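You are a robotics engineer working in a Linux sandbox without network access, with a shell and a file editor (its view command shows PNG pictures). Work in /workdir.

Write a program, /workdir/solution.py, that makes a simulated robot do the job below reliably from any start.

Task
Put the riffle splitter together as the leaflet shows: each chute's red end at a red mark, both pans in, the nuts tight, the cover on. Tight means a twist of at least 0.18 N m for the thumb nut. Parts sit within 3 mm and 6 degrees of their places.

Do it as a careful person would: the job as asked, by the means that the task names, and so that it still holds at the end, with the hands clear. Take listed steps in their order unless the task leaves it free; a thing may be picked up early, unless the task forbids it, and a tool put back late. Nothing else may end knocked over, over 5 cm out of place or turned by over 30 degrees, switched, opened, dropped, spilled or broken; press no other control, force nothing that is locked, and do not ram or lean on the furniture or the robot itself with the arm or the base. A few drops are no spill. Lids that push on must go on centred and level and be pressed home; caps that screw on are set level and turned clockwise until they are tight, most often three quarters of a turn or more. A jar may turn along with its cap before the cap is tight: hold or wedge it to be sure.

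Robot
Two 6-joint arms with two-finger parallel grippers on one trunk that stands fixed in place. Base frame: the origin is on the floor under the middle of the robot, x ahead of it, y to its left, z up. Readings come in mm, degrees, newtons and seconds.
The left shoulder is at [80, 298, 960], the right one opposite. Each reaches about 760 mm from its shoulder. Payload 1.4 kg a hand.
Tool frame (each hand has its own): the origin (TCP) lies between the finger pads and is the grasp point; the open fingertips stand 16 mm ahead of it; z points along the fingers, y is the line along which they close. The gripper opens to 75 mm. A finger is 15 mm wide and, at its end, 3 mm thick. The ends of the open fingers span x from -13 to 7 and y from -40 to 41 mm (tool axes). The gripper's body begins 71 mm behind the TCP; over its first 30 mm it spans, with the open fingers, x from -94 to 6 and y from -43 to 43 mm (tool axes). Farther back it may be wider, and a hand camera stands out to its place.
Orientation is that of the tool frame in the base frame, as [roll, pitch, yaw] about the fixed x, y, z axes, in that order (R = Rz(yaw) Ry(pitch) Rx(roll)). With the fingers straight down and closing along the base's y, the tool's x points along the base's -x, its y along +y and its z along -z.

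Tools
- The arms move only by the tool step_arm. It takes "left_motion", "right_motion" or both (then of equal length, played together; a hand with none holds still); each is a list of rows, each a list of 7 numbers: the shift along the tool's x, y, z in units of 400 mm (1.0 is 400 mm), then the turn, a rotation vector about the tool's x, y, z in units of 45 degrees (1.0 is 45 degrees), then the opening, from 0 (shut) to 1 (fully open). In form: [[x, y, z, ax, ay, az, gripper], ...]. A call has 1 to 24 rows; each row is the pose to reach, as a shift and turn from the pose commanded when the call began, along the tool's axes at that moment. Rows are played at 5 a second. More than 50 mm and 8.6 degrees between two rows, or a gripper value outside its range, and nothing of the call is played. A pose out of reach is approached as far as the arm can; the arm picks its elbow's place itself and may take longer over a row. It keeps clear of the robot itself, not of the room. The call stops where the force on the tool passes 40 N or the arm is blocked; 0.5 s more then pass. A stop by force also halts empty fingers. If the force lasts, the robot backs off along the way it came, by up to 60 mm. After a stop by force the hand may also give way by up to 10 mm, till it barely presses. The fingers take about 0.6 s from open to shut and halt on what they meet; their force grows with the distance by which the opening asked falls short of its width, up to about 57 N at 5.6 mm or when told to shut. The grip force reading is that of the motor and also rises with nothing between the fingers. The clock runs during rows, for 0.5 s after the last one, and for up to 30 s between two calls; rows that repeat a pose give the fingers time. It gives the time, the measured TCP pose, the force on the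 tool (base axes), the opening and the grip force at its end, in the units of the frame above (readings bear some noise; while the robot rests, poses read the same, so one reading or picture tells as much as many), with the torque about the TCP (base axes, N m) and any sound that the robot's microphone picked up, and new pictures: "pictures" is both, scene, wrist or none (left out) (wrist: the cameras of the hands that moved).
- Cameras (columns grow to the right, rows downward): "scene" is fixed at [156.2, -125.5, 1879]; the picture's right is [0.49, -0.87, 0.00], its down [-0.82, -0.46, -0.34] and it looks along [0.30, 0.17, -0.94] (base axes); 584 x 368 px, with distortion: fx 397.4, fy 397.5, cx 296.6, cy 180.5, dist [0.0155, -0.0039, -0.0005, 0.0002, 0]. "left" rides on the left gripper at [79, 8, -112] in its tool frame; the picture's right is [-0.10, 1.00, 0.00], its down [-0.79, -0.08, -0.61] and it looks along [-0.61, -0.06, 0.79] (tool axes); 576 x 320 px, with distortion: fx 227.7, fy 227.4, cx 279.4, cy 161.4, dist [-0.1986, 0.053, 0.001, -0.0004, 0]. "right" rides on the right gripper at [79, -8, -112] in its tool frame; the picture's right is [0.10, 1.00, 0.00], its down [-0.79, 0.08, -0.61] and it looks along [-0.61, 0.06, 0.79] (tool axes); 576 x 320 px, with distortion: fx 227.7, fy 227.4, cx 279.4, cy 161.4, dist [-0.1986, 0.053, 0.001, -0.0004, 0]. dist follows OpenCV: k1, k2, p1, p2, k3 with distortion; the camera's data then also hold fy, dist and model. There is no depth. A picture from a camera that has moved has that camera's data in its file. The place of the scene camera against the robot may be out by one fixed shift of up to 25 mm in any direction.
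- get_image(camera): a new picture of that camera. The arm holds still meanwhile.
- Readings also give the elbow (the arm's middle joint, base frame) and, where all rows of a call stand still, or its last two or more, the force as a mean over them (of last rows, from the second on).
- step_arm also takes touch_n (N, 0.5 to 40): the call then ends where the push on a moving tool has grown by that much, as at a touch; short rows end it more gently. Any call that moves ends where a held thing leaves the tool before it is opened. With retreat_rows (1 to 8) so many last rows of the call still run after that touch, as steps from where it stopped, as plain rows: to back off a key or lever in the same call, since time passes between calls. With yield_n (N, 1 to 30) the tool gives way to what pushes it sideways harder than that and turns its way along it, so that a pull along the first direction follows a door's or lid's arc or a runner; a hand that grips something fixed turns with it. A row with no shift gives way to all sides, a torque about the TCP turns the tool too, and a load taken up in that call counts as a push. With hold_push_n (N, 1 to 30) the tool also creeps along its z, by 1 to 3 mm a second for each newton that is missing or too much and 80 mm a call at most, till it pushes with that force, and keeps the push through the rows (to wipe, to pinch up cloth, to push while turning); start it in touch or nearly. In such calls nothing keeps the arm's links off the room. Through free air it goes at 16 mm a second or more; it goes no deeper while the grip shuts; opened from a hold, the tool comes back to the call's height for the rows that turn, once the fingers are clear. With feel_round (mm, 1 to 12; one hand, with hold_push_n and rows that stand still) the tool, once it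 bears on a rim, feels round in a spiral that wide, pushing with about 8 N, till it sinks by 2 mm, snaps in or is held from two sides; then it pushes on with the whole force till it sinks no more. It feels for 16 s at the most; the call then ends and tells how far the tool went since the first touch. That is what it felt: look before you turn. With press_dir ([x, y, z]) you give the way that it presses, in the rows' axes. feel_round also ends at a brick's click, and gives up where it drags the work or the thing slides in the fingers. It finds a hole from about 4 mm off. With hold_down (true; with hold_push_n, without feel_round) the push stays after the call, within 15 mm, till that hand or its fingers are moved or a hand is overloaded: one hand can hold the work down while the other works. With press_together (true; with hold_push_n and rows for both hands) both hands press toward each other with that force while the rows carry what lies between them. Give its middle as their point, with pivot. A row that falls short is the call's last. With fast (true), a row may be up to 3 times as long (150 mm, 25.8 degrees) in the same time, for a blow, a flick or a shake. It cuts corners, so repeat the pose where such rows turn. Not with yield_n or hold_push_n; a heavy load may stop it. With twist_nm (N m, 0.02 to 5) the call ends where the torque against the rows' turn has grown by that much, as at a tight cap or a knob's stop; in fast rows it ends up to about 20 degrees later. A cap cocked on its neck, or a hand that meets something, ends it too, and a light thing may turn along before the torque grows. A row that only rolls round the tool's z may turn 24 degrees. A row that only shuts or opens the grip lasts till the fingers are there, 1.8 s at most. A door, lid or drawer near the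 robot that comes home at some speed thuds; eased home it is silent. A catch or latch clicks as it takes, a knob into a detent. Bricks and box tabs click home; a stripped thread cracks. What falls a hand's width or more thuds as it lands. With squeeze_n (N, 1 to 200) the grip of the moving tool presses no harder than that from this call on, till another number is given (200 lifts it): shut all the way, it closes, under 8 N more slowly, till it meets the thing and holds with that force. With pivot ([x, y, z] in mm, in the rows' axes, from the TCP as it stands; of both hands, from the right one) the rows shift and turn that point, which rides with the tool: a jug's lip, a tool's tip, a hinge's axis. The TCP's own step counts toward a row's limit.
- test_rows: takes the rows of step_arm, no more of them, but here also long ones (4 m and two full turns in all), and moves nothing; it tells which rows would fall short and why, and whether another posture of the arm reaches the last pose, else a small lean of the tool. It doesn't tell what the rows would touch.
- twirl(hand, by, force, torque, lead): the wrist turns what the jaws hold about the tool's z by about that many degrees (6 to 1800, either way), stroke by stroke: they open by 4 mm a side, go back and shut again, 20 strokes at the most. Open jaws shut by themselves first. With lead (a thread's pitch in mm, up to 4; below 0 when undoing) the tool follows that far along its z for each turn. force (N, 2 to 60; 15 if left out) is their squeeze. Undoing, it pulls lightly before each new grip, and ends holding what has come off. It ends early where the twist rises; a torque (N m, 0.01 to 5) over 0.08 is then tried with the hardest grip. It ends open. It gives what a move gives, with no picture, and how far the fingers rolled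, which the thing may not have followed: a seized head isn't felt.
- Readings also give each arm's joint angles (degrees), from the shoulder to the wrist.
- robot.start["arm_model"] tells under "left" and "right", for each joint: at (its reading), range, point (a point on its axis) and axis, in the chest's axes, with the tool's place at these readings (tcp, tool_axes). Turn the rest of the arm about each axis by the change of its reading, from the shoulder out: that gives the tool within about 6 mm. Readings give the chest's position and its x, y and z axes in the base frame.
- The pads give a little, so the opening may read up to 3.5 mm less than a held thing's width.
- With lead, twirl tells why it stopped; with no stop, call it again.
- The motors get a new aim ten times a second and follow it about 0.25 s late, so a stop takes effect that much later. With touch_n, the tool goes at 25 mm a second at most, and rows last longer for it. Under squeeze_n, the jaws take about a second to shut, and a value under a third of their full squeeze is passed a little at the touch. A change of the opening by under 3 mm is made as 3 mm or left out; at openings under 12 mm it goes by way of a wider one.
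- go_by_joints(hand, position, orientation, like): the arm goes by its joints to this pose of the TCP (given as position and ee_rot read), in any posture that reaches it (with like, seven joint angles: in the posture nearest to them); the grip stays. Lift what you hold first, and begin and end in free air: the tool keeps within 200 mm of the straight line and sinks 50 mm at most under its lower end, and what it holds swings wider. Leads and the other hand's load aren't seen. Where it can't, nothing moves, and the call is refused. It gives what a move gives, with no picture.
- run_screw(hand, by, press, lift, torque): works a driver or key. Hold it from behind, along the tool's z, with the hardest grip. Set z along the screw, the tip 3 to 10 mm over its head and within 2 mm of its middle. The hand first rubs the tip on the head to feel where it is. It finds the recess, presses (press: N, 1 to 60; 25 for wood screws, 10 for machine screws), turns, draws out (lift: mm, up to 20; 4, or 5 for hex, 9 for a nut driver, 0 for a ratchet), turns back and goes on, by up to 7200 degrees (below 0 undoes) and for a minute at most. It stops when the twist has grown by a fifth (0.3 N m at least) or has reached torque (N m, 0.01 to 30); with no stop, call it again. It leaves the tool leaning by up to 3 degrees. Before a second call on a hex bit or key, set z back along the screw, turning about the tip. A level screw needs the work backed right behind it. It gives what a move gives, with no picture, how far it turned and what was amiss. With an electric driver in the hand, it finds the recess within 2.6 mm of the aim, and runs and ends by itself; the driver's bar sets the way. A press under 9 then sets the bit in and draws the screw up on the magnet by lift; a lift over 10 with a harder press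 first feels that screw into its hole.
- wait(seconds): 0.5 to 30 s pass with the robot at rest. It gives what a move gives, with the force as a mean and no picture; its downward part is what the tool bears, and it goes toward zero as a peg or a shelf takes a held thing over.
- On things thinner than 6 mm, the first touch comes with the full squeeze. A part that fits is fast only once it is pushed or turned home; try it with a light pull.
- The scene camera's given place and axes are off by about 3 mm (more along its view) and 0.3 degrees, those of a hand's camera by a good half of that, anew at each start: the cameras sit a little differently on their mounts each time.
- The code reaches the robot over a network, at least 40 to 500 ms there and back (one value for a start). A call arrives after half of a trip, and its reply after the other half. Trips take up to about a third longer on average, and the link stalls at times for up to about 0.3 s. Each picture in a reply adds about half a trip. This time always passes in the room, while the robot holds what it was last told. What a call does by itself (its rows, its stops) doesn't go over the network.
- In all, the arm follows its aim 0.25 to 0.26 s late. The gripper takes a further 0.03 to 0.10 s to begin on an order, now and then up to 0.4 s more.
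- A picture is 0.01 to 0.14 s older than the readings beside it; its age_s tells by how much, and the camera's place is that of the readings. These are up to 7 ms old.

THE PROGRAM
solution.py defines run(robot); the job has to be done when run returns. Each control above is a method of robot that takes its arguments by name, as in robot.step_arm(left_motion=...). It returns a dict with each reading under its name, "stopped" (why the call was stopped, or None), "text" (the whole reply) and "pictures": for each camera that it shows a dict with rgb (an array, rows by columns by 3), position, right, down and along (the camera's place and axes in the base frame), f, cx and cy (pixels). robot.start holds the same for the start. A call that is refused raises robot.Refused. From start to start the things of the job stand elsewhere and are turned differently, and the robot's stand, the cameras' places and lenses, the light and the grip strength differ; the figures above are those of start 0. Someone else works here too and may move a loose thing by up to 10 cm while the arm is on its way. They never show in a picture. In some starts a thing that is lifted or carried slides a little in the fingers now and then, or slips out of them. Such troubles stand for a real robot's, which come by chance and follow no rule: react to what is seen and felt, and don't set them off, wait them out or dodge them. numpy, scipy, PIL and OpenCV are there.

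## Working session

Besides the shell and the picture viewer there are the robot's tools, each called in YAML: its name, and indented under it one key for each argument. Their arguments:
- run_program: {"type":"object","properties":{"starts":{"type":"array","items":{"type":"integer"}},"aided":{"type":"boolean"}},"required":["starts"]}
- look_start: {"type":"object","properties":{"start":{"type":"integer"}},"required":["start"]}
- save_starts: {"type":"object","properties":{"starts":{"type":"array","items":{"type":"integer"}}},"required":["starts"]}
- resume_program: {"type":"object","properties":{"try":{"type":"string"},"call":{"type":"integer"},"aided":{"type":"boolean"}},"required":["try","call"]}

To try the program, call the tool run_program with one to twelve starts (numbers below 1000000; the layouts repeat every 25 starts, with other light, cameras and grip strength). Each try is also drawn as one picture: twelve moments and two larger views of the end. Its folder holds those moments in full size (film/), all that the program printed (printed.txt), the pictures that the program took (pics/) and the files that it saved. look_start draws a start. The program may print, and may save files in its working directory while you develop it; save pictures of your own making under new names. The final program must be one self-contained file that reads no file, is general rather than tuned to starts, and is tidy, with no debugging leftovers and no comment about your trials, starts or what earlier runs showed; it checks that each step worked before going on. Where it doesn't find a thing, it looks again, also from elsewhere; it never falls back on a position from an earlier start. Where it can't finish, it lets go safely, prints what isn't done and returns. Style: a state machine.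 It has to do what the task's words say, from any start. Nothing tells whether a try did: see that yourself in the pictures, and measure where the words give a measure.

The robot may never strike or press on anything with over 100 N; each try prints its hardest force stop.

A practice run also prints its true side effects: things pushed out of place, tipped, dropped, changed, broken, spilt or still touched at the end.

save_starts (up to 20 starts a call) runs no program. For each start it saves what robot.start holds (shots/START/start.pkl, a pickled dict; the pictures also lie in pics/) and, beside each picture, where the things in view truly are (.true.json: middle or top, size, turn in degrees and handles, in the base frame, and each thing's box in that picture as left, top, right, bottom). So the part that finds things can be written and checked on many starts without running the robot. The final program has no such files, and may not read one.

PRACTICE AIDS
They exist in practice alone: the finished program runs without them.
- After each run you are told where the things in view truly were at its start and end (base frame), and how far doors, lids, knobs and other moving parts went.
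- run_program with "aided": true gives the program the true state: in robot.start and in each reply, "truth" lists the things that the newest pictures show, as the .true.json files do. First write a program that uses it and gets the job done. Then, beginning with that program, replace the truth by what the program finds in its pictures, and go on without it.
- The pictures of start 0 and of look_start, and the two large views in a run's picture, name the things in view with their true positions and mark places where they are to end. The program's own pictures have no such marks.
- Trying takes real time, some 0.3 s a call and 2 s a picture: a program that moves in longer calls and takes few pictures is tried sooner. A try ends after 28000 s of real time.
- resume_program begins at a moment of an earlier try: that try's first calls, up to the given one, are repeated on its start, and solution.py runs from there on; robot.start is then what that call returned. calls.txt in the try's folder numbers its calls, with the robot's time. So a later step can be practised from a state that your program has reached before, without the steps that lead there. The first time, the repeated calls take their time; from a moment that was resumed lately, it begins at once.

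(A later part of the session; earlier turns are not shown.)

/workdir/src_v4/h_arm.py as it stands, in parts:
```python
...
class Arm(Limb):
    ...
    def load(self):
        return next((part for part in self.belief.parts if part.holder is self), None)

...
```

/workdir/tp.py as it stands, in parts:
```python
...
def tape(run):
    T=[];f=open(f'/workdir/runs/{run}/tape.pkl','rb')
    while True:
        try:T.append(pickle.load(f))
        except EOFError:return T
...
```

run_program:
  starts: [303,309,311,312,313,315,316,317,318,319,320,321]

```text
start 303: the program ran to its end; ended at 1892 s after 581 calls; force stops 0; side effects: none; picture: runs/024_start303/film.png
truly, at the start (base frame, mm): splitter frame middle [503.0, -73.0, 805.0], turned -97.0 degrees; chute middle [376.0, 134.0, 765.0], turned -79.0 degrees; chute middle [370.0, 173.0, 765.0], turned 95.0 degrees; chute middle [399.0, 223.0, 765.0], turned 104.0 degrees; chute middle [381.0, 265.0, 765.0], turned -82.0 degrees; chute middle [404.0, 368.0, 765.0], turned 112.0 degrees; chute middle [457.0, 116.0, 765.0], turned 109.0 degrees; chute middle [477.0, 163.0, 765.0], turned 108.0 degrees; chute middle [479.0, 215.0, 765.0], turned -88.0 degrees; chute middle [454.0, 310.0, 765.0], turned 65.0 degrees; chute middle [496.0, 410.0, 765.0], turned -3.0 degrees; catch pan middle [572.0, 243.0, 761.0], turned -87.0 degrees; catch pan middle [696.0, 269.0, 761.0], turned -101.0 degrees; hopper middle [428.0, -439.0, 763.0], turned -88.0 degrees; dust cover middle [543.0, -370.0, 756.0], turned -90.0 degrees; thumb nut middle [624.0, -267.0, 748.0], turned 179.0 degrees
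truly, at the end (base frame, mm): splitter frame middle [500.0, -71.0, 805.0], turned -98.0 degrees; chute middle [512.0, 9.0, 827.0], turned -99.0 degrees; chute middle [499.0, -79.0, 827.0], turned 82.0 degrees; chute middle [505.0, -44.0, 827.0], turned 82.0 degrees; chute middle [507.0, -26.0, 827.0], turned -99.0 degrees; chute middle [494.0, -115.0, 827.0], turned 81.0 degrees; chute middle [492.0, -132.0, 827.0], turned -98.0 degrees; chute middle [489.0, -151.0, 827.0], turned 81.0 degrees; chute middle [502.0, -61.0, 827.0], turned -98.0 degrees; chute middle [510.0, -8.0, 827.0], turned 82.0 degrees; chute middle [496.0, -97.0, 827.0], turned -99.0 degrees; catch pan middle [561.0, -78.0, 769.0], turned -98.0 degrees; catch pan middle [440.0, -63.0, 769.0], turned -98.0 degrees; hopper middle [500.0, -71.0, 876.0], turned -98.0 degrees; dust cover middle [500.0, -70.0, 908.0], turned -98.0 degrees; thumb nut middle [519.0, 56.0, 865.0], turned -136.0 degrees
The splitter is assembled.

start 309: the program ran to its end; ended at 1741 s after 552 calls; force stops 0; side effects: none; picture: runs/024_start309/film.png
truly, at the start (base frame, mm): splitter frame middle [498.0, -104.0, 805.0], turned -82.0 degrees; chute middle [387.0, 118.0, 765.0], turned -103.0 degrees; chute middle [363.0, 196.0, 765.0], turned 82.0 degrees; chute middle [383.0, 241.0, 765.0], turned 112.0 degrees; chute middle [394.0, 321.0, 765.0], turned -86.0 degrees; chute middle [389.0, 399.0, 765.0], turned 155.0 degrees; chute middle [505.0, 128.0, 765.0], turned -107.0 degrees; chute middle [470.0, 169.0, 765.0], turned 92.0 degrees; chute middle [474.0, 240.0, 765.0], turned -75.0 degrees; chute middle [478.0, 298.0, 765.0], turned 44.0 degrees; chute middle [475.0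, 386.0, 765.0], turned 74.0 degrees; catch pan middle [555.0, 268.0, 761.0], turned -89.0 degrees; catch pan middle [693.0, 277.0, 761.0], turned 106.0 degrees; hopper middle [405.0, -456.0, 763.0], turned 98.0 degrees; dust cover middle [550.0, -396.0, 756.0], turned -91.0 degrees; thumb nut middle [675.0, -355.0, 748.0], turned 94.0 degrees
truly, at the end (base frame, mm): splitter frame middle [498.0, -104.0, 805.0], turned -82.0 degrees; chute middle [492.0, -60.0, 827.0], turned -82.0 degrees; chute middle [501.0, -131.0, 827.0], turned -83.0 degrees; chute middle [503.0, -148.0, 827.0], turned 98.0 degrees; chute middle [487.0, -24.0, 827.0], turned -82.0 degrees; chute middle [494.0, -77.0, 827.0], turned 97.0 degrees; chute middle [508.0, -184.0, 827.0], turned 98.0 degrees; chute middle [499.0, -113.0, 827.0], turned 98.0 degrees; chute middle [496.0, -96.0, 827.0], turned -82.0 degrees; chute middle [506.0, -166.0, 827.0], turned -82.0 degrees; chute middle [489.0, -42.0, 827.0], turned 98.0 degrees; catch pan middle [558.0, -97.0, 769.0], turned -83.0 degrees; catch pan middle [437.0, -111.0, 769.0], turned 97.0 degrees; hopper middle [498.0, -105.0, 876.0], turned 97.0 degrees; dust cover middle [497.0, -104.0, 908.0], turned -83.0 degrees; thumb nut middle [481.0, 23.0, 865.0], turned 66.0 degrees
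truly, parts that move: brown sample box lid flap turns from 90 (shut) to 0 (open) degrees: 0 at the start, 0 to 0 on the way, 0 at the end
The splitter is assembled.

start 311: the program ran to its end; ended at 2212 s after 641 calls; force stops 0; side effects: none; picture: runs/024_start311/film.png
truly, at the start (base frame, mm): splitter frame middle [499.0, -72.0, 805.0], turned 99.0 degrees; chute middle [388.0, 131.0, 765.0], turned -82.0 degrees; chute middle [409.0, 192.0, 765.0], turned 71.0 degrees; chute middle [398.0, 236.0, 765.0], turned 94.0 degrees; chute middle [399.0, 282.0, 765.0], turned -83.0 degrees; chute middle [387.0, 353.0, 765.0], turned 40.0 degrees; chute middle [472.0, 125.0, 765.0], turned -83.0 degrees; chute middle [557.0, 120.0, 765.0], turned -118.0 degrees; chute middle [497.0, 229.0, 765.0], turned -132.0 degrees; chute middle [495.0, 282.0, 765.0], turned -82.0 degrees; chute middle [460.0, 380.0, 765.0], turned -53.0 degrees; catch pan middle [575.0, 244.0, 761.0], turned -88.0 degrees; catch pan middle [674.0, 256.0, 761.0], turned -101.0 degrees; hopper middle [414.0, -402.0, 763.0], turned -85.0 degrees; dust cover middle [543.0, -370.0, 756.0], turned -90.0 degrees; thumb nut middle [676.0, -335.0, 748.0], turned -102.0 degrees
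truly, at the end (base frame, mm): splitter frame middle [498.0, -72.0, 805.0], turned 98.0 degrees; chute middle [497.0, -63.0, 827.0], turned -82.0 degrees; chute middle [495.0, -46.0, 827.0], turned 99.0 degrees; chute middle [500.0, -81.0, 827.0], turned 99.0 degrees; chute middle [486.0, 8.0, 827.0], turned -82.0 degrees; chute middle [489.0, -10.0, 827.0], turned 99.0 degrees; chute middle [502.0, -98.0, 827.0], turned -82.0 degrees; chute middle [508.0, -134.0, 827.0], turned -82.0 degrees; chute middle [506.0, -117.0, 827.0], turned 98.0 degrees; chute middle [510.0, -153.0, 827.0], turned 98.0 degrees; chute middle [492.0, -27.0, 827.0], turned -81.0 degrees; catch pan middle [561.0, -64.0, 769.0], turned -82.0 degrees; catch pan middle [438.0, -80.0, 769.0], turned -81.0 degrees; hopper middle [498.0, -72.0, 876.0], turned -82.0 degrees; dust cover middle [497.0, -71.0, 908.0], turned -82.0 degrees; thumb nut middle [517.0, -199.0, 865.0], turned -152.0 degrees
The splitter is assembled.

start 312: the program ran to its end; ended at 1810 s after 534 calls; force stops 0; side effects: none; picture: runs/024_start312/film.png
truly, at the start (base frame, mm): splitter frame middle [499.0, -46.0, 805.0], turned -81.0 degrees; chute middle [400.0, 133.0, 765.0], turned -92.0 degrees; chute middle [403.0, 212.0, 765.0], turned 105.0 degrees; chute middle [338.0, 178.0, 765.0], turned -175.0 degrees; chute middle [376.0, 284.0, 765.0], turned -80.0 degrees; chute middle [394.0, 346.0, 765.0], turned 75.0 degrees; chute middle [482.0, 142.0, 765.0], turned -96.0 degrees; chute middle [496.0, 184.0, 765.0], turned 96.0 degrees; chute middle [494.0, 218.0, 765.0], turned -92.0 degrees; chute middle [498.0, 303.0, 765.0], turned -155.0 degrees; chute middle [460.0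, 377.0, 765.0], turned -43.0 degrees; catch pan middle [578.0, 255.0, 761.0], turned -85.0 degrees; catch pan middle [715.0, 249.0, 761.0], turned -73.0 degrees; hopper middle [401.0, -436.0, 763.0], turned -92.0 degrees; dust cover middle [544.0, -501.0, 756.0], turned 86.0 degrees; thumb nut middle [554.0, -235.0, 748.0], turned 88.0 degrees
truly, at the end (base frame, mm): splitter frame middle [499.0, -47.0, 805.0], turned -82.0 degrees; chute middle [492.0, -2.0, 827.0], turned -82.0 degrees; chute middle [495.0, -20.0, 827.0], turned 99.0 degrees; chute middle [508.0, -109.0, 827.0], turned -81.0 degrees; chute middle [497.0, -38.0, 827.0], turned -82.0 degrees; chute middle [490.0, 15.0, 827.0], turned 98.0 degrees; chute middle [505.0, -91.0, 827.0], turned 99.0 degrees; chute middle [500.0, -56.0, 827.0], turned 99.0 degrees; chute middle [511.0, -127.0, 827.0], turned 98.0 degrees; chute middle [487.0, 34.0, 827.0], turned -82.0 degrees; chute middle [504.0, -73.0, 827.0], turned -81.0 degrees; catch pan middle [559.0, -39.0, 769.0], turned -82.0 degrees; catch pan middle [438.0, -54.0, 769.0], turned -82.0 degrees; hopper middle [500.0, -46.0, 876.0], turned -82.0 degrees; dust cover middle [500.0, -46.0, 908.0], turned 99.0 degrees; thumb nut middle [518.0, -173.0, 865.0], turned -49.0 degrees
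truly, parts that move: brown sample box lid flap turns from 90 (shut) to 0 (open) degrees: 0 at the start, 0 to 0 on the way, 0 at the end
The splitter is assembled.

start 313: the program ran to its end; ended at 1061 s after 333 calls; force stops 0; side effects: none; picture: runs/024_start313/film.png
truly, at the start (base frame, mm): splitter frame middle [533.0, -6.0, 805.0], turned -89.0 degrees; chute middle [406.0, 186.0, 765.0], turned -40.0 degrees; chute middle [379.0, 238.0, 765.0], turned 92.0 degrees; chute middle [368.0, 286.0, 765.0], turned -96.0 degrees; chute middle [392.0, 368.0, 765.0], turned 109.0 degrees; chute middle [459.0, 403.0, 765.0], turned 45.0 degrees; chute middle [516.0, 166.0, 765.0], turned -83.0 degrees; chute middle [478.0, 225.0, 765.0], turned 86.0 degrees; chute middle [452.0, 270.0, 765.0], turned 61.0 degrees; chute middle [477.0, 325.0, 765.0], turned -82.0 degrees; chute middle [524.0, 424.0, 765.0], turned -156.0 degrees; catch pan middle [568.0, 290.0, 761.0], turned -90.0 degrees; catch pan middle [687.0, 348.0, 761.0], turned -111.0 degrees; hopper middle [403.0, -384.0, 763.0], turned -93.0 degrees; dust cover middle [524.0, -335.0, 756.0], turned -91.0 degrees; thumb nut middle [623.0, -295.0, 748.0], turned -8.0 degrees
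truly, at the end (base frame, mm): splitter frame middle [533.0, -6.0, 805.0], turned -89.0 degrees; chute middle [417.0, 168.0, 747.0], turned -143.0 degrees; chute middle [532.0, -51.0, 827.0], turned 91.0 degrees; chute middle [532.0, 75.0, 827.0], turned -89.0 degrees; chute middle [532.0, 56.0, 827.0], turned 91.0 degrees; chute middle [533.0, -88.0, 827.0], turned 91.0 degrees; chute middle [533.0, -69.0, 827.0], turned -90.0 degrees; chute middle [532.0, 20.0, 827.0], turned 91.0 degrees; chute middle [532.0, -33.0, 827.0], turned -89.0 degrees; chute middle [532.0, 2.0, 827.0], turned -90.0 degrees; chute middle [532.0, 38.0, 827.0], turned -89.0 degrees; catch pan middle [594.0, -7.0, 769.0], turned -90.0 degrees; catch pan middle [471.0, -6.0, 769.0], turned -89.0 degrees; hopper middle [403.0, -384.0, 763.0], turned -93.0 degrees; dust cover middle [524.0, -335.0, 756.0], turned -91.0 degrees; thumb nut middle [623.0, -295.0, 748.0], turned -8.0 degrees
Not done: the chute 6 is not in place; the hopper is not in place; the left nut is not in place; the right nut is not in place; the cover is not in place. Last trouble: no way to fill the seat of the chute 6.

start 315: the program ran to its end; ended at 971 s after 347 calls; force stops 0; side effects: none; picture: runs/024_start315/film.png
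truly, at the start (base frame, mm): splitter frame middle [484.0, -81.0, 805.0], turned -86.0 degrees; chute middle [419.0, 122.0, 765.0], turned -106.0 degrees; chute middle [371.0, 169.0, 765.0], turned 82.0 degrees; chute middle [391.0, 214.0, 765.0], turned 98.0 degrees; chute middle [396.0, 273.0, 765.0], turned 83.0 degrees; chute middle [358.0, 345.0, 765.0], turned -162.0 degrees; chute middle [490.0, 110.0, 765.0], turned -152.0 degrees; chute middle [476.0, 188.0, 765.0], turned 88.0 degrees; chute middle [471.0, 219.0, 765.0], turned -91.0 degrees; chute middle [468.0, 308.0, 765.0], turned -151.0 degrees; chute middle [566.0, 342.0, 765.0], turned -134.0 degrees; catch pan middle [558.0, 215.0, 761.0], turned -91.0 degrees; catch pan middle [663.0, 307.0, 761.0], turned 100.0 degrees; hopper middle [402.0, -396.0, 763.0], turned -82.0 degrees; dust cover middle [534.0, -368.0, 756.0], turned -90.0 degrees; thumb nut middle [651.0, -322.0, 748.0], turned 108.0 degrees
truly, at the end (base frame, mm): splitter frame middle [484.0, -81.0, 805.0], turned -86.0 degrees; chute middle [480.0, -36.0, 827.0], turned -86.0 degrees; chute middle [489.0, -143.0, 827.0], turned -86.0 degrees; chute middle [479.0, -18.0, 827.0], turned 94.0 degrees; chute middle [485.0, -90.0, 827.0], turned 95.0 degrees; chute middle [483.0, -72.0, 827.0], turned -85.0 degrees; chute middle [487.0, -126.0, 827.0], turned 94.0 degrees; chute middle [482.0, -54.0, 827.0], turned 94.0 degrees; chute middle [487.0, -108.0, 827.0], turned -86.0 degrees; chute middle [478.0, 0.0, 827.0], turned -86.0 degrees; chute middle [490.0, -161.0, 827.0], turned 94.0 degrees; catch pan middle [545.0, -78.0, 769.0], turned -86.0 degrees; catch pan middle [423.0, -85.0, 769.0], turned 94.0 degrees; hopper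 middle [402.0, -427.0, 763.0], turned -89.0 degrees; dust cover middle [534.0, -368.0, 756.0], turned -90.0 degrees; thumb nut middle [651.0, -322.0, 748.0], turned 108.0 degrees
Not done: the hopper is not in place; the left nut is not in place; the right nut is not in place; the cover is not in place. Last trouble: the right arm falls short.

start 316: the program ran to its end; ended at 1621 s after 480 calls; force stops 0; side effects: none; picture: runs/024_start316/film.png
truly, at the start (base frame, mm): splitter frame middle [517.0, 39.0, 805.0], turned -93.0 degrees; chute middle [371.0, 228.0, 765.0], turned -92.0 degrees; chute middle [374.0, 279.0, 765.0], turned -14.0 degrees; chute middle [379.0, 338.0, 765.0], turned 100.0 degrees; chute middle [396.0, 414.0, 765.0], turned -89.0 degrees; chute middle [357.0, 468.0, 765.0], turned -144.0 degrees; chute middle [459.0, 244.0, 765.0], turned -76.0 degrees; chute middle [471.0, 287.0, 765.0], turned 89.0 degrees; chute middle [472.0, 325.0, 765.0], turned -90.0 degrees; chute middle [506.0, 422.0, 765.0], turned -77.0 degrees; chute middle [534.0, 474.0, 765.0], turned -112.0 degrees; catch pan middle [575.0, 292.0, 761.0], turned -97.0 degrees; catch pan middle [701.0, 362.0, 761.0], turned -112.0 degrees; hopper middle [421.0, -276.0, 763.0], turned 94.0 degrees; dust cover middle [543.0, -270.0, 756.0], turned -90.0 degrees; thumb nut middle [655.0, -285.0, 748.0], turned 9.0 degrees
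truly, at the end (base frame, mm): splitter frame middle [517.0, 39.0, 805.0], turned -93.0 degrees; chute middle [517.0, 48.0, 827.0], turned -93.0 degrees; chute middle [519.0, 84.0, 827.0], turned -93.0 degrees; chute middle [520.0, 102.0, 827.0], turned 87.0 degrees; chute middle [514.0, -24.0, 827.0], turned -93.0 degrees; chute middle [515.0, 12.0, 827.0], turned -93.0 degrees; chute middle [521.0, 121.0, 827.0], turned -93.0 degrees; chute middle [519.0, 66.0, 827.0], turned 87.0 degrees; chute middle [517.0, 31.0, 827.0], turned 87.0 degrees; chute middle [515.0, -6.0, 827.0], turned 86.0 degrees; chute middle [513.0, -42.0, 827.0], turned 86.0 degrees; catch pan middle [579.0, 35.0, 769.0], turned -94.0 degrees; catch pan middle [456.0, 43.0, 769.0], turned -93.0 degrees; hopper middle [517.0, 38.0, 876.0], turned 87.0 degrees; dust cover middle [517.0, 39.0, 908.0], turned -93.0 degrees; thumb nut middle [510.0, -89.0, 865.0], turned 24.0 degrees
truly, parts that move: brown sample box lid flap turns from 90 (shut) to 0 (open) degrees: 0 at the start, 0 to 0 on the way, 0 at the end
The splitter is assembled.

start 317: the program ran to its end; ended at 1627 s after 502 calls; force stops 0; side effects: none; picture: runs/024_start317/film.png
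truly, at the start (base frame, mm): splitter frame middle [488.0, -43.0, 805.0], turned 84.0 degrees; chute middle [373.0, 151.0, 765.0], turned -88.0 degrees; chute middle [382.0, 188.0, 765.0], turned 89.0 degrees; chute middle [372.0, 272.0, 765.0], turned -82.0 degrees; chute middle [405.0, 316.0, 765.0], turned 110.0 degrees; chute middle [409.0, 374.0, 765.0], turned 111.0 degrees; chute middle [447.0, 133.0, 765.0], turned -86.0 degrees; chute middle [469.0, 178.0, 765.0], turned 96.0 degrees; chute middle [471.0, 231.0, 765.0], turned -59.0 degrees; chute middle [473.0, 311.0, 765.0], turned -88.0 degrees; chute middle [516.0, 373.0, 765.0], turned 178.0 degrees; catch pan middle [559.0, 235.0, 761.0], turned -95.0 degrees; catch pan middle [684.0, 291.0, 761.0], turned 117.0 degrees; hopper middle [407.0, -411.0, 763.0], turned -90.0 degrees; dust cover middle [528.0, -462.0, 756.0], turned 89.0 degrees; thumb nut middle [702.0, -323.0, 748.0], turned 16.0 degrees
truly, at the end (base frame, mm): splitter frame middle [488.0, -43.0, 805.0], turned 84.0 degrees; chute middle [486.0, -70.0, 827.0], turned -96.0 degrees; chute middle [494.0, 20.0, 827.0], turned 84.0 degrees; chute middle [496.0, 37.0, 827.0], turned -96.0 degrees; chute middle [480.0, -124.0, 827.0], turned 84.0 degrees; chute middle [491.0, -16.0, 827.0], turned 84.0 degrees; chute middle [482.0, -106.0, 827.0], turned -96.0 degrees; chute middle [484.0, -88.0, 827.0], turned 84.0 degrees; chute middle [490.0, -34.0, 827.0], turned -97.0 degrees; chute middle [492.0, 2.0, 827.0], turned -96.0 degrees; chute middle [488.0, -52.0, 827.0], turned 84.0 degrees; catch pan middle [548.0, -51.0, 769.0], turned -96.0 degrees; catch pan middle [427.0, -37.0, 769.0], turned 84.0 degrees; hopper middle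 [488.0, -44.0, 876.0], turned -96.0 degrees; dust cover middle [488.0, -43.0, 908.0], turned 84.0 degrees; thumb nut middle [475.0, -170.0, 865.0], turned 71.0 degrees
The splitter is assembled.

start 318: the program ran to its end; ended at 1745 s after 506 calls; force stops 0; side effects: none; picture: runs/024_start318/film.png
truly, at the start (base frame, mm): splitter frame middle [477.0, -39.0, 805.0], turned -90.0 degrees; chute middle [312.0, 197.0, 765.0], turned -82.0 degrees; chute middle [391.0, 218.0, 765.0], turned 66.0 degrees; chute middle [325.0, 283.0, 765.0], turned -75.0 degrees; chute middle [313.0, 332.0, 765.0], turned 116.0 degrees; chute middle [348.0, 378.0, 765.0], turned -98.0 degrees; chute middle [465.0, 138.0, 765.0], turned -99.0 degrees; chute middle [453.0, 208.0, 765.0], turned 14.0 degrees; chute middle [388.0, 280.0, 765.0], turned 27.0 degrees; chute middle [421.0, 341.0, 765.0], turned -95.0 degrees; chute middle [391.0, 432.0, 765.0], turned 71.0 degrees; catch pan middle [518.0, 290.0, 761.0], turned -90.0 degrees; catch pan middle [648.0, 315.0, 761.0], turned 65.0 degrees; hopper middle [364.0, -380.0, 763.0], turned -92.0 degrees; dust cover middle [504.0, -322.0, 756.0], turned -88.0 degrees; thumb nut middle [639.0, -273.0, 748.0], turned -60.0 degrees
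truly, at the end (base frame, mm): splitter frame middle [476.0, -39.0, 805.0], turned -90.0 degrees; chute middle [476.0, 42.0, 827.0], turned -90.0 degrees; chute middle [476.0, -84.0, 827.0], turned 90.0 degrees; chute middle [476.0, 6.0, 827.0], turned -90.0 degrees; chute middle [477.0, -48.0, 827.0], turned 90.0 degrees; chute middle [476.0, -66.0, 827.0], turned -90.0 degrees; chute middle [476.0, -102.0, 827.0], turned -90.0 degrees; chute middle [477.0, -120.0, 827.0], turned 90.0 degrees; chute middle [477.0, 24.0, 827.0], turned 90.0 degrees; chute middle [477.0, -30.0, 827.0], turned -90.0 degrees; chute middle [476.0, -12.0, 827.0], turned 90.0 degrees; catch pan middle [537.0, -40.0, 769.0], turned -90.0 degrees; catch pan middle [416.0, -37.0, 769.0], turned 90.0 degrees; hopper middle [476.0, -40.0, 876.0], turned -90.0 degrees; dust cover middle [476.0, -39.0, 908.0], turned -90.0 degrees; thumb nut middle [476.0, -167.0, 865.0], turned -102.0 degrees
The splitter is assembled.

start 319: the program ran to its end; ended at 1667 s after 514 calls; force stops 0; side effects: none; picture: runs/024_start319/film.png
truly, at the start (base frame, mm): splitter frame middle [478.0, 26.0, 805.0], turned -89.0 degrees; chute middle [410.0, 210.0, 765.0], turned 54.0 degrees; chute middle [365.0, 282.0, 765.0], turned 96.0 degrees; chute middle [365.0, 316.0, 765.0], turned -93.0 degrees; chute middle [393.0, 394.0, 765.0], turned -109.0 degrees; chute middle [464.0, 446.0, 765.0], turned -32.0 degrees; chute middle [613.0, 164.0, 765.0], turned 166.0 degrees; chute middle [451.0, 262.0, 765.0], turned 76.0 degrees; chute middle [435.0, 320.0, 765.0], turned -111.0 degrees; chute middle [463.0, 378.0, 765.0], turned -95.0 degrees; chute middle [413.0,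 452.0, 765.0], turned -161.0 degrees; catch pan middle [570.0, 333.0, 761.0], turned -85.0 degrees; catch pan middle [712.0, 357.0, 761.0], turned -75.0 degrees; hopper middle [411.0, -363.0, 763.0], turned 101.0 degrees; dust cover middle [560.0, -246.0, 756.0], turned -87.0 degrees; thumb nut middle [689.0, -222.0, 748.0], turned 4.0 degrees
truly, at the end (base frame, mm): splitter frame middle [478.0, 26.0, 805.0], turned -89.0 degrees; chute middle [478.0, 53.0, 827.0], turned 91.0 degrees; chute middle [478.0, 17.0, 827.0], turned 91.0 degrees; chute middle [478.0, -19.0, 827.0], turned 91.0 degrees; chute middle [477.0, 107.0, 827.0], turned -90.0 degrees; chute middle [478.0, -1.0, 827.0], turned -89.0 degrees; chute middle [479.0, -55.0, 827.0], turned 90.0 degrees; chute middle [477.0, 89.0, 827.0], turned 91.0 degrees; chute middle [478.0, 35.0, 827.0], turned -89.0 degrees; chute middle [479.0, -37.0, 827.0], turned -89.0 degrees; chute middle [478.0, 71.0, 827.0], turned -89.0 degrees; catch pan middle [540.0, 26.0, 769.0], turned -90.0 degrees; catch pan middle [415.0, 26.0, 769.0], turned -89.0 degrees; hopper middle [479.0, 25.0, 876.0], turned 91.0 degrees; dust cover middle [478.0, 26.0, 908.0], turned -89.0 degrees; thumb nut middle [480.0, -102.0, 865.0], turned -73.0 degrees
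truly, parts that move: brown sample box lid flap turns from 90 (shut) to 0 (open) degrees: 0 at the start, 0 to 0 on the way, 0 at the end
The splitter is assembled.

start 320: the program ran to its end; ended at 1633 s after 494 calls; force stops 0; side effects: none; picture: runs/024_start320/film.png
truly, at the start (base frame, mm): splitter frame middle [485.0, -56.0, 805.0], turned 90.0 degrees; chute middle [379.0, 141.0, 765.0], turned -76.0 degrees; chute middle [408.0, 195.0, 765.0], turned 78.0 degrees; chute middle [411.0, 239.0, 765.0], turned 88.0 degrees; chute middle [370.0, 308.0, 765.0], turned -50.0 degrees; chute middle [365.0, 379.0, 765.0], turned -21.0 degrees; chute middle [473.0, 127.0, 765.0], turned -112.0 degrees; chute middle [478.0, 183.0, 765.0], turned 90.0 degrees; chute middle [478.0, 231.0, 765.0], turned -90.0 degrees; chute middle [445.0, 295.0, 765.0], turned -104.0 degrees; chute middle [445.0, 344.0, 765.0], turned 83.0 degrees; catch pan middle [559.0, 227.0, 761.0], turned -84.0 degrees; catch pan middle [682.0, 255.0, 761.0], turned -99.0 degrees; hopper middle [392.0, -435.0, 763.0], turned -93.0 degrees; dust cover middle [517.0, -328.0, 756.0], turned -89.0 degrees; thumb nut middle [683.0, -328.0, 748.0], turned -94.0 degrees
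truly, at the end (base frame, mm): splitter frame middle [485.0, -56.0, 805.0], turned 90.0 degrees; chute middle [485.0, -47.0, 827.0], turned -90.0 degrees; chute middle [485.0, -29.0, 827.0], turned 90.0 degrees; chute middle [485.0, 7.0, 827.0], turned 90.0 degrees; chute middle [485.0, -11.0, 827.0], turned -90.0 degrees; chute middle [484.0, -83.0, 827.0], turned -90.0 degrees; chute middle [484.0, -119.0, 827.0], turned -91.0 degrees; chute middle [485.0, -65.0, 827.0], turned 89.0 degrees; chute middle [485.0, 25.0, 827.0], turned -91.0 degrees; chute middle [484.0, -137.0, 827.0], turned 90.0 degrees; chute middle [485.0, -101.0, 827.0], turned 89.0 degrees; catch pan middle [548.0, -58.0, 769.0], turned -91.0 degrees; catch pan middle [424.0, -56.0, 769.0], turned -90.0 degrees; hopper middle [485.0, -57.0, 876.0], turned -90.0 degrees; dust cover middle [485.0, -56.0, 908.0], turned -90.0 degrees; thumb nut middle [484.0, -184.0, 865.0], turned -101.0 degrees
The splitter is assembled.

start 321: the program ran to its end; ended at 1884 s after 525 calls; force stops 0; side effects: none; picture: runs/024_start321/film.png
truly, at the start (base frame, mm): splitter frame middle [527.0, 38.0, 805.0], turned -85.0 degrees; chute middle [369.0, 143.0, 765.0], turned -41.0 degrees; chute middle [376.0, 297.0, 765.0], turned 90.0 degrees; chute middle [374.0, 216.0, 765.0], turned 88.0 degrees; chute middle [411.0, 348.0, 765.0], turned 18.0 degrees; chute middle [398.0, 459.0, 765.0], turned -147.0 degrees; chute middle [440.0, 234.0, 765.0], turned 127.0 degrees; chute middle [522.0, 218.0, 765.0], turned 99.0 degrees; chute middle [445.0, 295.0, 765.0], turned -97.0 degrees; chute middle [488.0, 340.0, 765.0], turned -108.0 degrees; chute middle [533.0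, 476.0, 765.0], turned 163.0 degrees; catch pan middle [567.0, 344.0, 761.0], turned -91.0 degrees; catch pan middle [647.0, 345.0, 761.0], turned -90.0 degrees; hopper middle [416.0, -285.0, 763.0], turned -89.0 degrees; dust cover middle [560.0, -247.0, 756.0], turned -94.0 degrees; thumb nut middle [674.0, -282.0, 748.0], turned 55.0 degrees
truly, at the end (base frame, mm): splitter frame middle [527.0, 37.0, 805.0], turned -85.0 degrees; chute middle [520.0, 118.0, 827.0], turned -85.0 degrees; chute middle [534.0, -43.0, 827.0], turned 95.0 degrees; chute middle [524.0, 64.0, 827.0], turned 95.0 degrees; chute middle [521.0, 100.0, 827.0], turned 95.0 degrees; chute middle [523.0, 82.0, 827.0], turned -85.0 degrees; chute middle [530.0, -7.0, 827.0], turned 94.0 degrees; chute middle [532.0, -26.0, 827.0], turned -85.0 degrees; chute middle [529.0, 10.0, 827.0], turned -86.0 degrees; chute middle [525.0, 46.0, 827.0], turned -85.0 degrees; chute middle [527.0, 28.0, 827.0], turned 95.0 degrees; catch pan middle [588.0, 42.0, 769.0], turned -86.0 degrees; catch pan middle [466.0, 33.0, 769.0], turned -85.0 degrees; hopper middle [526.0, 36.0, 876.0], turned -85.0 degrees; dust cover middle [527.0, 37.0, 908.0], turned -85.0 degrees; thumb nut middle [516.0, 165.0, 865.0], turned 25.0 degrees
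truly, parts that move: brown sample box lid flap turns from 90 (shut) to 0 (open) degrees: 0 at the start, 0 to 0 on the way, 0 at the end; brown sample box left lid wing turns from 90 (shut) to 0 (open) degrees: 0 at the start, 0 to 0 on the way, 0 at the end; brown sample box lid turns from 90 (shut) to 0 (open) degrees: 0 at the start, 0 to 0 on the way, 0 at the end
The splitter is assembled.
```

```bash
cd /workdir; cat lg.sh; for s in 303 309 311 312 313 315 316 317 318 319 320 321; do echo "-- $s: $(grep -c TROUBLE runs/024_start$s/log.txt) troubles; relock $(grep -c relock runs/024_start$s/log.txt)"; grep -E "TROUBLE|LOST|examined" runs/024_start$s/log.txt | cut -c1-130 | head -8; done
```

```text
#!/bin/bash
# lg.sh RUN START [grep pattern] [width] [from] [to] [max lines]
echo "## $2"; grep -vE " pic |stops so far|KEY stopped in" /workdir/runs/$1_start$2/log.txt | grep -E "${3:-.}" | sed -E 's/^\[([0-9]+) [0-9]+s [0-9]+r\]/\1/; s/ +/ /g; s/\[ /[/g; s/ \]/]/g' | awk -v a=${5:-0} -v b=${6:-99999} '$1+0>=a && $1+0<=b' | cut -c1-${4:-150} | head -${7:-50}
-- 303: 0 troubles; relock 0
-- 309: 0 troubles; relock 0
-- 311: 1 troubles; relock 0
[119 414s 830r] LOST chute [387.59 142.87   0.02]
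[119 414s 830r] TROUBLE the chute is not where it was
[123 433s 865r]   examined [ 2.2  0.  -1.  -1.5] 1 [3.   3.47 2.07]
[126 449s 895r]   examined [ 3.2 -1.5 -1.5  0. ] 2 [2.97 3.39 2.52]
-- 312: 0 troubles; relock 0
-- 313: 5 troubles; relock 0
[57 192s 341r] TROUBLE the left arm stopped: stopped in row 7 (left hand): the held thing left the tool; the commanded pose is now
[58 192s 341r] LOST chute [402.77 182.91  34.5 ]
[62 209s 373r]   examined [ 0.2 -1.  -1.5 -1. ] 90 []
[113 350s 654r] TROUBLE the chute is not where it was
[121 387s 725r]   examined [ 2.2  0.  -1.5 -1.5] 0 [3.04 2.04]
[124 402s 749r]   examined [ 3.2 -1.5  0.  -1.5] 0 [2.62 1.89 1.93]
[153 487s 898r] TROUBLE the chute is not where it was
[162 533s 960r]   examined [ 3.2 -0.5 -0.5 -1.5] 0 [1.63 1.71 1.95]
-- 315: 29 troubles; relock 0
[241 740s 1379r]   examined [ 2.2  0.  -1.  -1.5] 0 [2.4  2.25 2.01]
[272 833s 1501r] TROUBLE the hopper is not where it was
[280 862s 1542r] TROUBLE the left arm falls short
[283 868s 1554r] TROUBLE the left arm falls short
[286 873s 1563r] TROUBLE the left arm falls short
[288 876s 1571r] TROUBLE the right arm falls short
[290 878s 1577r] TROUBLE the right arm falls short
[292 881s 1583r] TROUBLE the right arm falls short
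-- 316: 1 troubles; relock 0
[40 132s 249r] LOST pan [709.7  371.11  -0.06]
[40 132s 249r] TROUBLE the pan is not where it was
-- 317: 0 troubles; relock 0
-- 318: 0 troubles; relock 0
-- 319: 0 troubles; relock 0
-- 320: 2 troubles; relock 0
[58 193s 375r] TROUBLE the left arm stopped: stopped in row 7 (left hand): the held thing left the tool; the commanded pose is now
[59 194s 376r] LOST chute [449.14 354.79  35.11]
[63 208s 403r]   examined [ 3.2 -1.5  0.  -1. ] 1 [2.26 1.76 2.53]
[140 412s 837r]   examined [ 3.2  0.  -1.5 -1.5] 0 [3.12 3.59]
[170 493s 989r] TROUBLE the chute is not where it was
[173 507s 1007r]   examined [ 2.2  0.  -1.  -1.5] 0 [3.   2.58 1.59]
[176 521s 1024r]   examined [ 3.2  0.  -1.5 -1.5] 0 [3.24 3.17 3.22]
-- 321: 1 troubles; relock 1
[129 418s 790r] TROUBLE the left arm stopped: stopped in row 7 (left hand): the held thing left the tool; the commanded pose is no
[130 419s 791r] LOST chute [448.85 209.94  92.72]
[134 436s 825r]   examined [ 3.2 -1.   0.  -1.5] 0 [2.05 2.03 2.31]
```

```bash
cd /workdir; ./lg.sh 024 315 "." 170 255 300 60; python - <<'EOF'
import pickle
f=open('/workdir/runs/024_start315/tape.pkl','rb'); T=[]
try:
    while 1: T.append(pickle.load(f))
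except EOFError: pass
for n in range(272,296):
    r=T[n]; print(n,[ (k,v) for k,v in r.items() if 'reach' in k or k=='stopped' and v], r.get('left_joint angles'), r.get('right_joint angles'))
print(T[280]['text'])
EOF
```

```text
## 315
257 lagged [-0. -0.2 1.6 -0.5 -0.2 -0.2] 0.9
260 take [0.9 1.2 -0. 0.1 -1.2 0.2] width 13.2 71 0.62
261 held [-0.6 -0.2 0.3 -0.1 1.7 -0.1] 40 0.9
261 == FIT
262 held [-0.8 -0.2 0.3 -0.2 1.9 -0.1] 16 0.88
266 dip [-0.9 -0.1 -2. 0.4 -1. 0.2]
268 level [-2.1 -0.3 -2.5 0.3 0.7 0.3]
270 == CHECK
270 seat chute 10 [0.1 0.1 1.1 -0.3 0.1 -0.2] 28 0.96 1.2
270 seat chute 10 [0.1 0.1 1.1 -0.3 0.1 -0.2] 28 0.96 1.2
270 == CHOOSE
270 == INSPECT
271 seat near pan [1.5 1.1 1. -0.3 -0.6 -0.8] 64 0.97 1.8
271 == CHOOSE
271 MOVE hopper [404. -400. 0.] right to hopper cost 0.0 lean 10 along 0.0
271 == TAKE
272 refit hopper 179 0.03 160 0.16
272 try hopper [375. -478. 0.] 203 0.67 0.4 [1.07] 0
272 found hopper [373. -478. 0.] -166 0
272 doubt hopper [405.16 -399.73] 179 0.03 0.37
272 GONE
272 TROUBLE the hopper is not where it was
272 == RECOVER
273 == CHOOSE
273 MOVE hopper [373. -478. 0.] right to hopper cost 0.7 lean 26 along 0.0
273 == TAKE
277 take [2. 1.1 0.2 -0.1 0.1 0.4] width 1.6 206 0.62
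278 held [0. -0.2 -1.5 -0.3 -0.1 0.3] 189 0.77
278 == FIT
279 lagged [-0.1 0.6 -1.3 0.8 -0. 0.3] 0.0
279 refit hopper 115 0.5 115 0.5
279 held [0.4 -0.1 -1. -0.2 -0. 0.2] 115 0.5
280 KEY left hand out of reach, approached as far as the arm can row 14 (row 14: the arm would meet the other arm; short by 13.0 mm and 1.0 degrees)
280 TROUBLE the left arm falls short
280 == RECOVER
281 == CHOOSE
281 MOVE hopper [487. -86. 160.] right to hopper cost 0.6 lean 26 along 0.0
281 == FIT
282 held [0.3 -0.2 -1.2 -0.3 -0. 0.2] 119 0.63
283 KEY left hand out of reach, approached as far as the arm can row 9 (row 9: the arm would meet the other arm; short by 14.0 mm and 1.0 degrees)
283 TROUBLE the left arm falls short
283 == RECOVER
284 == CHOOSE
284 MOVE hopper [487. -83. 160.] right to hopper cost 1.0 lean 26 along 0.0
284 == FIT
285 held [0.3 -0.2 -1.3 -0.4 -0.2 0.4] 121 0.61
286 KEY left hand out of reach, approached as far as the arm can row 1 (row 1: the arm would meet the other arm; short by 8.0 mm and 1.0 degrees)
286 TROUBLE the left arm falls short
286 == RECOVER
287 == CHOOSE
287 MOVE hopper [489. -83. 161.] right to [403. -428.] cost 2.9 lean 26 along 0.0
287 == SET_DOWN
288 KEY right hand out of reach, approached as far as the arm can row 1 (row 1: the arm would meet the other arm; short by 20.0 mm and 3.0 degrees)
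288 TROUBLE the right arm falls short
288 == RECOVER
289 == CHOOSE
289 MOVE hopper [488. -84. 163.] right to [403. -428.] cost 2.9 lean 26 along 0.0
289 == SET_DOWN
290 KEY right hand out of reach, approached as far as the arm can row 1 (row 1: the arm would meet the other arm; short by 18.0 mm and 2.0 degrees)
290 TROUBLE the right arm falls short
272 [] [-27.4, -2.3, 0.0, 100.0, 82.9, 90.0, -26.6] [-25.9, 36.7, 0.0, 93.7, 41.4, 86.4, -34.0]
273 [] [-27.4, -2.3, 0.0, 100.0, 82.9, 90.0, -26.6] [-25.9, 33.9, 0.0, 89.5, 48.7, 86.0, -34.3]
274 [] [-27.4, -2.3, 0.0, 100.0, 82.9, 90.0, -26.6] [-19.7, 8.2, 0.0, 138.0, 13.2, 78.2, -32.6]
275 [] [-27.4, -2.3, 0.0, 100.0, 82.9, 90.0, -26.6] [-19.4, 10.8, 0.0, 139.5, 8.4, 77.8, -33.5]
276 [] [-27.4, -2.4, 0.0, 100.0, 82.9, 90.0, -26.6] [-19.4, 14.9, 0.0, 140.7, 3.2, 77.8, -33.8]
277 [] [-27.4, -2.4, 0.0, 99.9, 82.9, 90.0, -26.6] [-19.3, 14.9, 0.0, 140.8, 3.1, 77.7, -33.7]
278 [] [-27.4, -2.4, 0.0, 99.9, 82.9, 90.0, -26.6] [-19.3, 7.9, 0.0, 138.2, 13.0, 76.7, -33.7]
279 [] [-27.4, -2.4, 0.0, 99.9, 82.9, 90.0, -26.6] [42.1, 51.4, 0.0, 42.1, 67.7, 111.8, 32.1]
280 [('left hand out of reach, approached as far as the arm can', 'row 14 (row 14: the arm would meet the other arm; short by 13.0 mm and 1.0 degrees)')] [38.4, 8.5, 0.0, 74.2, 82.1, 111.1, 21.6] [42.1, 51.5, 0.0, 41.9, 67.8, 111.9, 32.2]
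281 [] [38.5, 8.7, 0.0, 74.0, 82.1, 111.4, 22.1] [42.1, 51.5, 0.0, 41.9, 67.8, 111.9, 32.2]
282 [] [38.5, 8.7, 0.0, 74.0, 82.1, 111.4, 22.1] [41.8, 51.8, 0.0, 40.9, 68.1, 111.3, 33.0]
283 [('left hand out of reach, approached as far as the arm can', 'row 9 (row 9: the arm would meet the other arm; short by 14.0 mm and 1.0 degrees)')] [60.6, 11.0, 0.0, 66.1, 70.7, 127.2, 21.8] [41.8, 51.9, 0.0, 40.9, 68.1, 111.2, 33.0]
284 [] [60.6, 11.0, 0.0, 65.9, 70.7, 127.2, 22.0] [41.8, 51.9, 0.0, 40.8, 68.1, 111.2, 33.0]
285 [] [60.6, 11.0, 0.0, 65.9, 70.7, 127.2, 22.0] [41.6, 52.3, 0.0, 39.6, 68.9, 111.2, 32.9]
286 [('left hand out of reach, approached as far as the arm can', 'row 1 (row 1: the arm would meet the other arm; short by 8.0 mm and 1.0 degrees)')] [60.6, 11.0, 0.0, 65.8, 70.7, 127.2, 22.0] [41.6, 52.4, 0.0, 39.5, 68.9, 111.2, 32.9]
287 [] [60.6, 11.0, 0.0, 65.8, 70.6, 127.2, 22.0] [41.6, 52.4, 0.0, 39.5, 68.9, 111.2, 32.9]
288 [('right hand out of reach, approached as far as the arm can', 'row 1 (row 1: the arm would meet the other arm; short by 20.0 mm and 3.0 degrees)')] [60.6, 11.0, 0.0, 65.8, 70.5, 127.2, 22.0] [41.6, 52.4, 0.0, 39.1, 69.4, 111.1, 32.8]
289 [] [60.6, 11.0, 0.0, 65.8, 70.5, 127.2, 22.0] [41.5, 52.4, 0.0, 39.1, 69.4, 111.1, 32.8]
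290 [('right hand out of reach, approached as far as the arm can', 'row 1 (row 1: the arm would meet the other arm; short by 18.0 mm and 2.0 degrees)')] [60.7, 11.0, 0.0, 65.7, 70.5, 127.2, 22.1] [41.5, 52.4, 0.0, 38.9, 69.5, 111.0, 32.4]
291 [] [60.7, 11.0, 0.0, 65.7, 70.5, 127.2, 22.1] [41.5, 52.5, 0.0, 38.9, 69.5, 111.0, 32.4]
292 [('right hand out of reach, approached as far as the arm can', 'row 1 (row 1: the arm would meet the other arm; short by 21.0 mm and 2.0 degrees)')] [60.7, 11.0, 0.0, 65.7, 70.5, 127.3, 22.2] [41.5, 52.5, 0.0, 38.8, 69.5, 111.0, 32.4]
293 [] [60.7, 11.0, 0.0, 65.7, 70.5, 127.3, 22.2] [41.5, 52.4, 0.0, 38.9, 69.5, 111.0, 32.4]
294 [('right hand out of reach, approached as far as the arm can', 'row 1 (row 1: the arm would meet the other arm; short by 20.0 mm and 2.0 degrees)')] [60.7, 11.0, 0.0, 65.7, 70.5, 127.3, 22.2] [41.5, 52.5, 0.0, 38.9, 69.5, 111.0, 32.4]
295 [] [60.7, 11.0, 0.0, 65.6, 70.5, 127.3, 22.2] [41.5, 52.5, 0.0, 38.9, 69.5, 111.0, 32.4]
clock: 862.0
left_position: [335.8, 138.5, 1074.1]
left_ee_rot: [165.9, 21.8, 163.3]
left_contact_force: [-3.2, 4.1, -4.3]
left_moment: [-0.05, 0.03, -0.1]
left_width: 0.0
left_gripper_force: 38.9
left_joint angles: [38.4, 8.5, 0.0, 74.2, 82.1, 111.1, 21.6]
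left_elbow: [106.1, 263.1, 1221.1]
left hand out of reach, approached as far as the arm can: row 14 (row 14: the arm would meet the other arm; short by 13.0 mm and 1.0 degrees)
right_position: [469.2, 16.0, 933.4]
right_ee_rot: [-171.7, 27.4, -171.7]
right_contact_force: [-8.0, -7.9, -6.9]
right_moment: [0.34, 0.1, 0.06]
right_width: 1.6
right_gripper_force: 53.9
right_joint angles: [42.1, 51.5, 0.0, 41.9, 67.8, 111.9, 32.2]
right_elbow: [228.1, -148.0, 1124.0]
left joints allow a turn about the tool's z of: [150.0, -100.0]
chest position: [-0.0, 0.1, 960.0]
chest axes: [[1.0, 0.0, -0.0001], [0.0, 1.0, 0.0], [0.0001, 0.0, 1.0]]
```

```bash
cd /workdir; ./lg.sh 024 313 "==|MOVE|TROUBLE|found|examined|missing|LOST" 150 50 400 200 | grep -vE "== (CHOOSE|TAKE|FIT|CHECK)" | head -70
```

```text
## 313
52 MOVE chute [403. 182. -0.] left to chute 1 cost 0.3 lean 20 along 0.0
57 TROUBLE the left arm stopped: stopped in row 7 (left hand): the held thing left the tool; the commanded pose is now the measured one
57 == RECOVER
58 LOST chute [402.77 182.91 34.5]
58 == SEARCH
59 found chute [395. 182. 7.] 50 90
59 missing []
59 == EXAMINE
62 examined [0.2 -1. -1.5 -1.] 90 []
62 MOVE chute [366. 284. 0.] left to chute 1 cost 0.6 lean 20 along 0.0
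77 MOVE chute [523. 421. -0.] left to chute 3 cost 0.7 lean 30 along 0.0
97 MOVE chute [475. 322. -0.] left to chute 5 cost 0.7 lean 30 along 0.0
112 MOVE chute [513. 162. -0.] left to chute 7 cost 1.7 lean 55 along 0.0
113 TROUBLE the chute is not where it was
113 == RECOVER
114 == SEARCH
117 found chute [515. 162. -0.] 8 0
118 found chute [376. 235. 0.] -177 0
118 missing []
118 == EXAMINE
121 examined [2.2 0. -1.5 -1.5] 0 [3.04 2.04]
121 == EXAMINE
124 examined [3.2 -1.5 0. -1.5] 0 [2.62 1.89 1.93]
124 MOVE chute [514. 163. -0.] left to chute 9 cost 1.7 lean 55 along 0.0
139 MOVE chute [449. 267. -0.] left to [370. 102.] cost 2.4 lean 10 along 0.0
144 == SET_DOWN
150 MOVE chute [373. 101. -0.] right to chute 7 cost 1.0 lean 30 along 0.0
153 TROUBLE the chute is not where it was
153 == RECOVER
153 == SEARCH
158 found chute [373. 101. -0.] 100 0
159 found chute [375. 236. 0.] -177 0
159 missing []
159 == EXAMINE
162 examined [3.2 -0.5 -0.5 -1.5] 0 [1.63 1.71 1.95]
162 == EXAMINE
165 examined [3.2 -1.5 0. -1.5] 0 [2.57 1.85 1.79]
165 MOVE chute [372. 100. 0.] right to chute 7 cost 1.3 lean 30 along 0.0
187 MOVE chute [389. 366. 0.] left to chute 2 cost 0.4 lean 20 along 0.0
189 found chute [376. 235. -0.] -178 0
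212 == EXAMINE
215 examined [3.2 -1.5 0. -1.5] 1 [2.41 1.81 1.8]
215 MOVE chute [457. 401. 0.] left to chute 4 cost 0.7 lean 30 along 0.0
221 TROUBLE the left arm stopped: stopped in row 7 (left hand): the held thing left the tool; the commanded pose is now the measured one
221 == RECOVER
222 LOST chute [458.09 401.28 36.5]
222 == SEARCH
223 found chute [511. 352. -0.] -41 0
223 missing []
223 == EXAMINE
226 examined [2.2 0. -1. -1.5] 1 [0.25 0.04 0.13]
226 MOVE chute [474. 222. -0.] left to chute 6 cost 0.8 lean 30 along 0.0
232 TROUBLE the left arm stopped: stopped in row 6 (left hand): the held thing left the tool; the commanded pose is now the measured one
232 == RECOVER
233 LOST chute [477.51 221.77 36.31]
233 == SEARCH
234 found chute [479. 223. 0.] 173 0
234 missing []
234 == EXAMINE
237 examined [3.2 -1.5 0. -1.] 1 [2.31 1.71 1.69]
237 MOVE chute [376. 235. -0.] left to chute 8 cost 1.0 lean 38 along 0.0
251 MOVE chute [479. 223. -0.] left to chute 4 cost 1.0 lean 30 along 0.0
270 MOVE chute [492. 371. 25.] left to [513. 185.] cost 4.5 lean 90 along 0.0
276 == SET_DOWN
283 == EXAMINE
287 examined [3.2 -1.5 -0.5 -0.5] 1 [0.21 0.24 0.12]
287 MOVE chute [513. 181. 25.] left to [371. -3.] cost 4.6 lean 55 along 0.0
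292 == SET_DOWN
298 == EXAMINE
```

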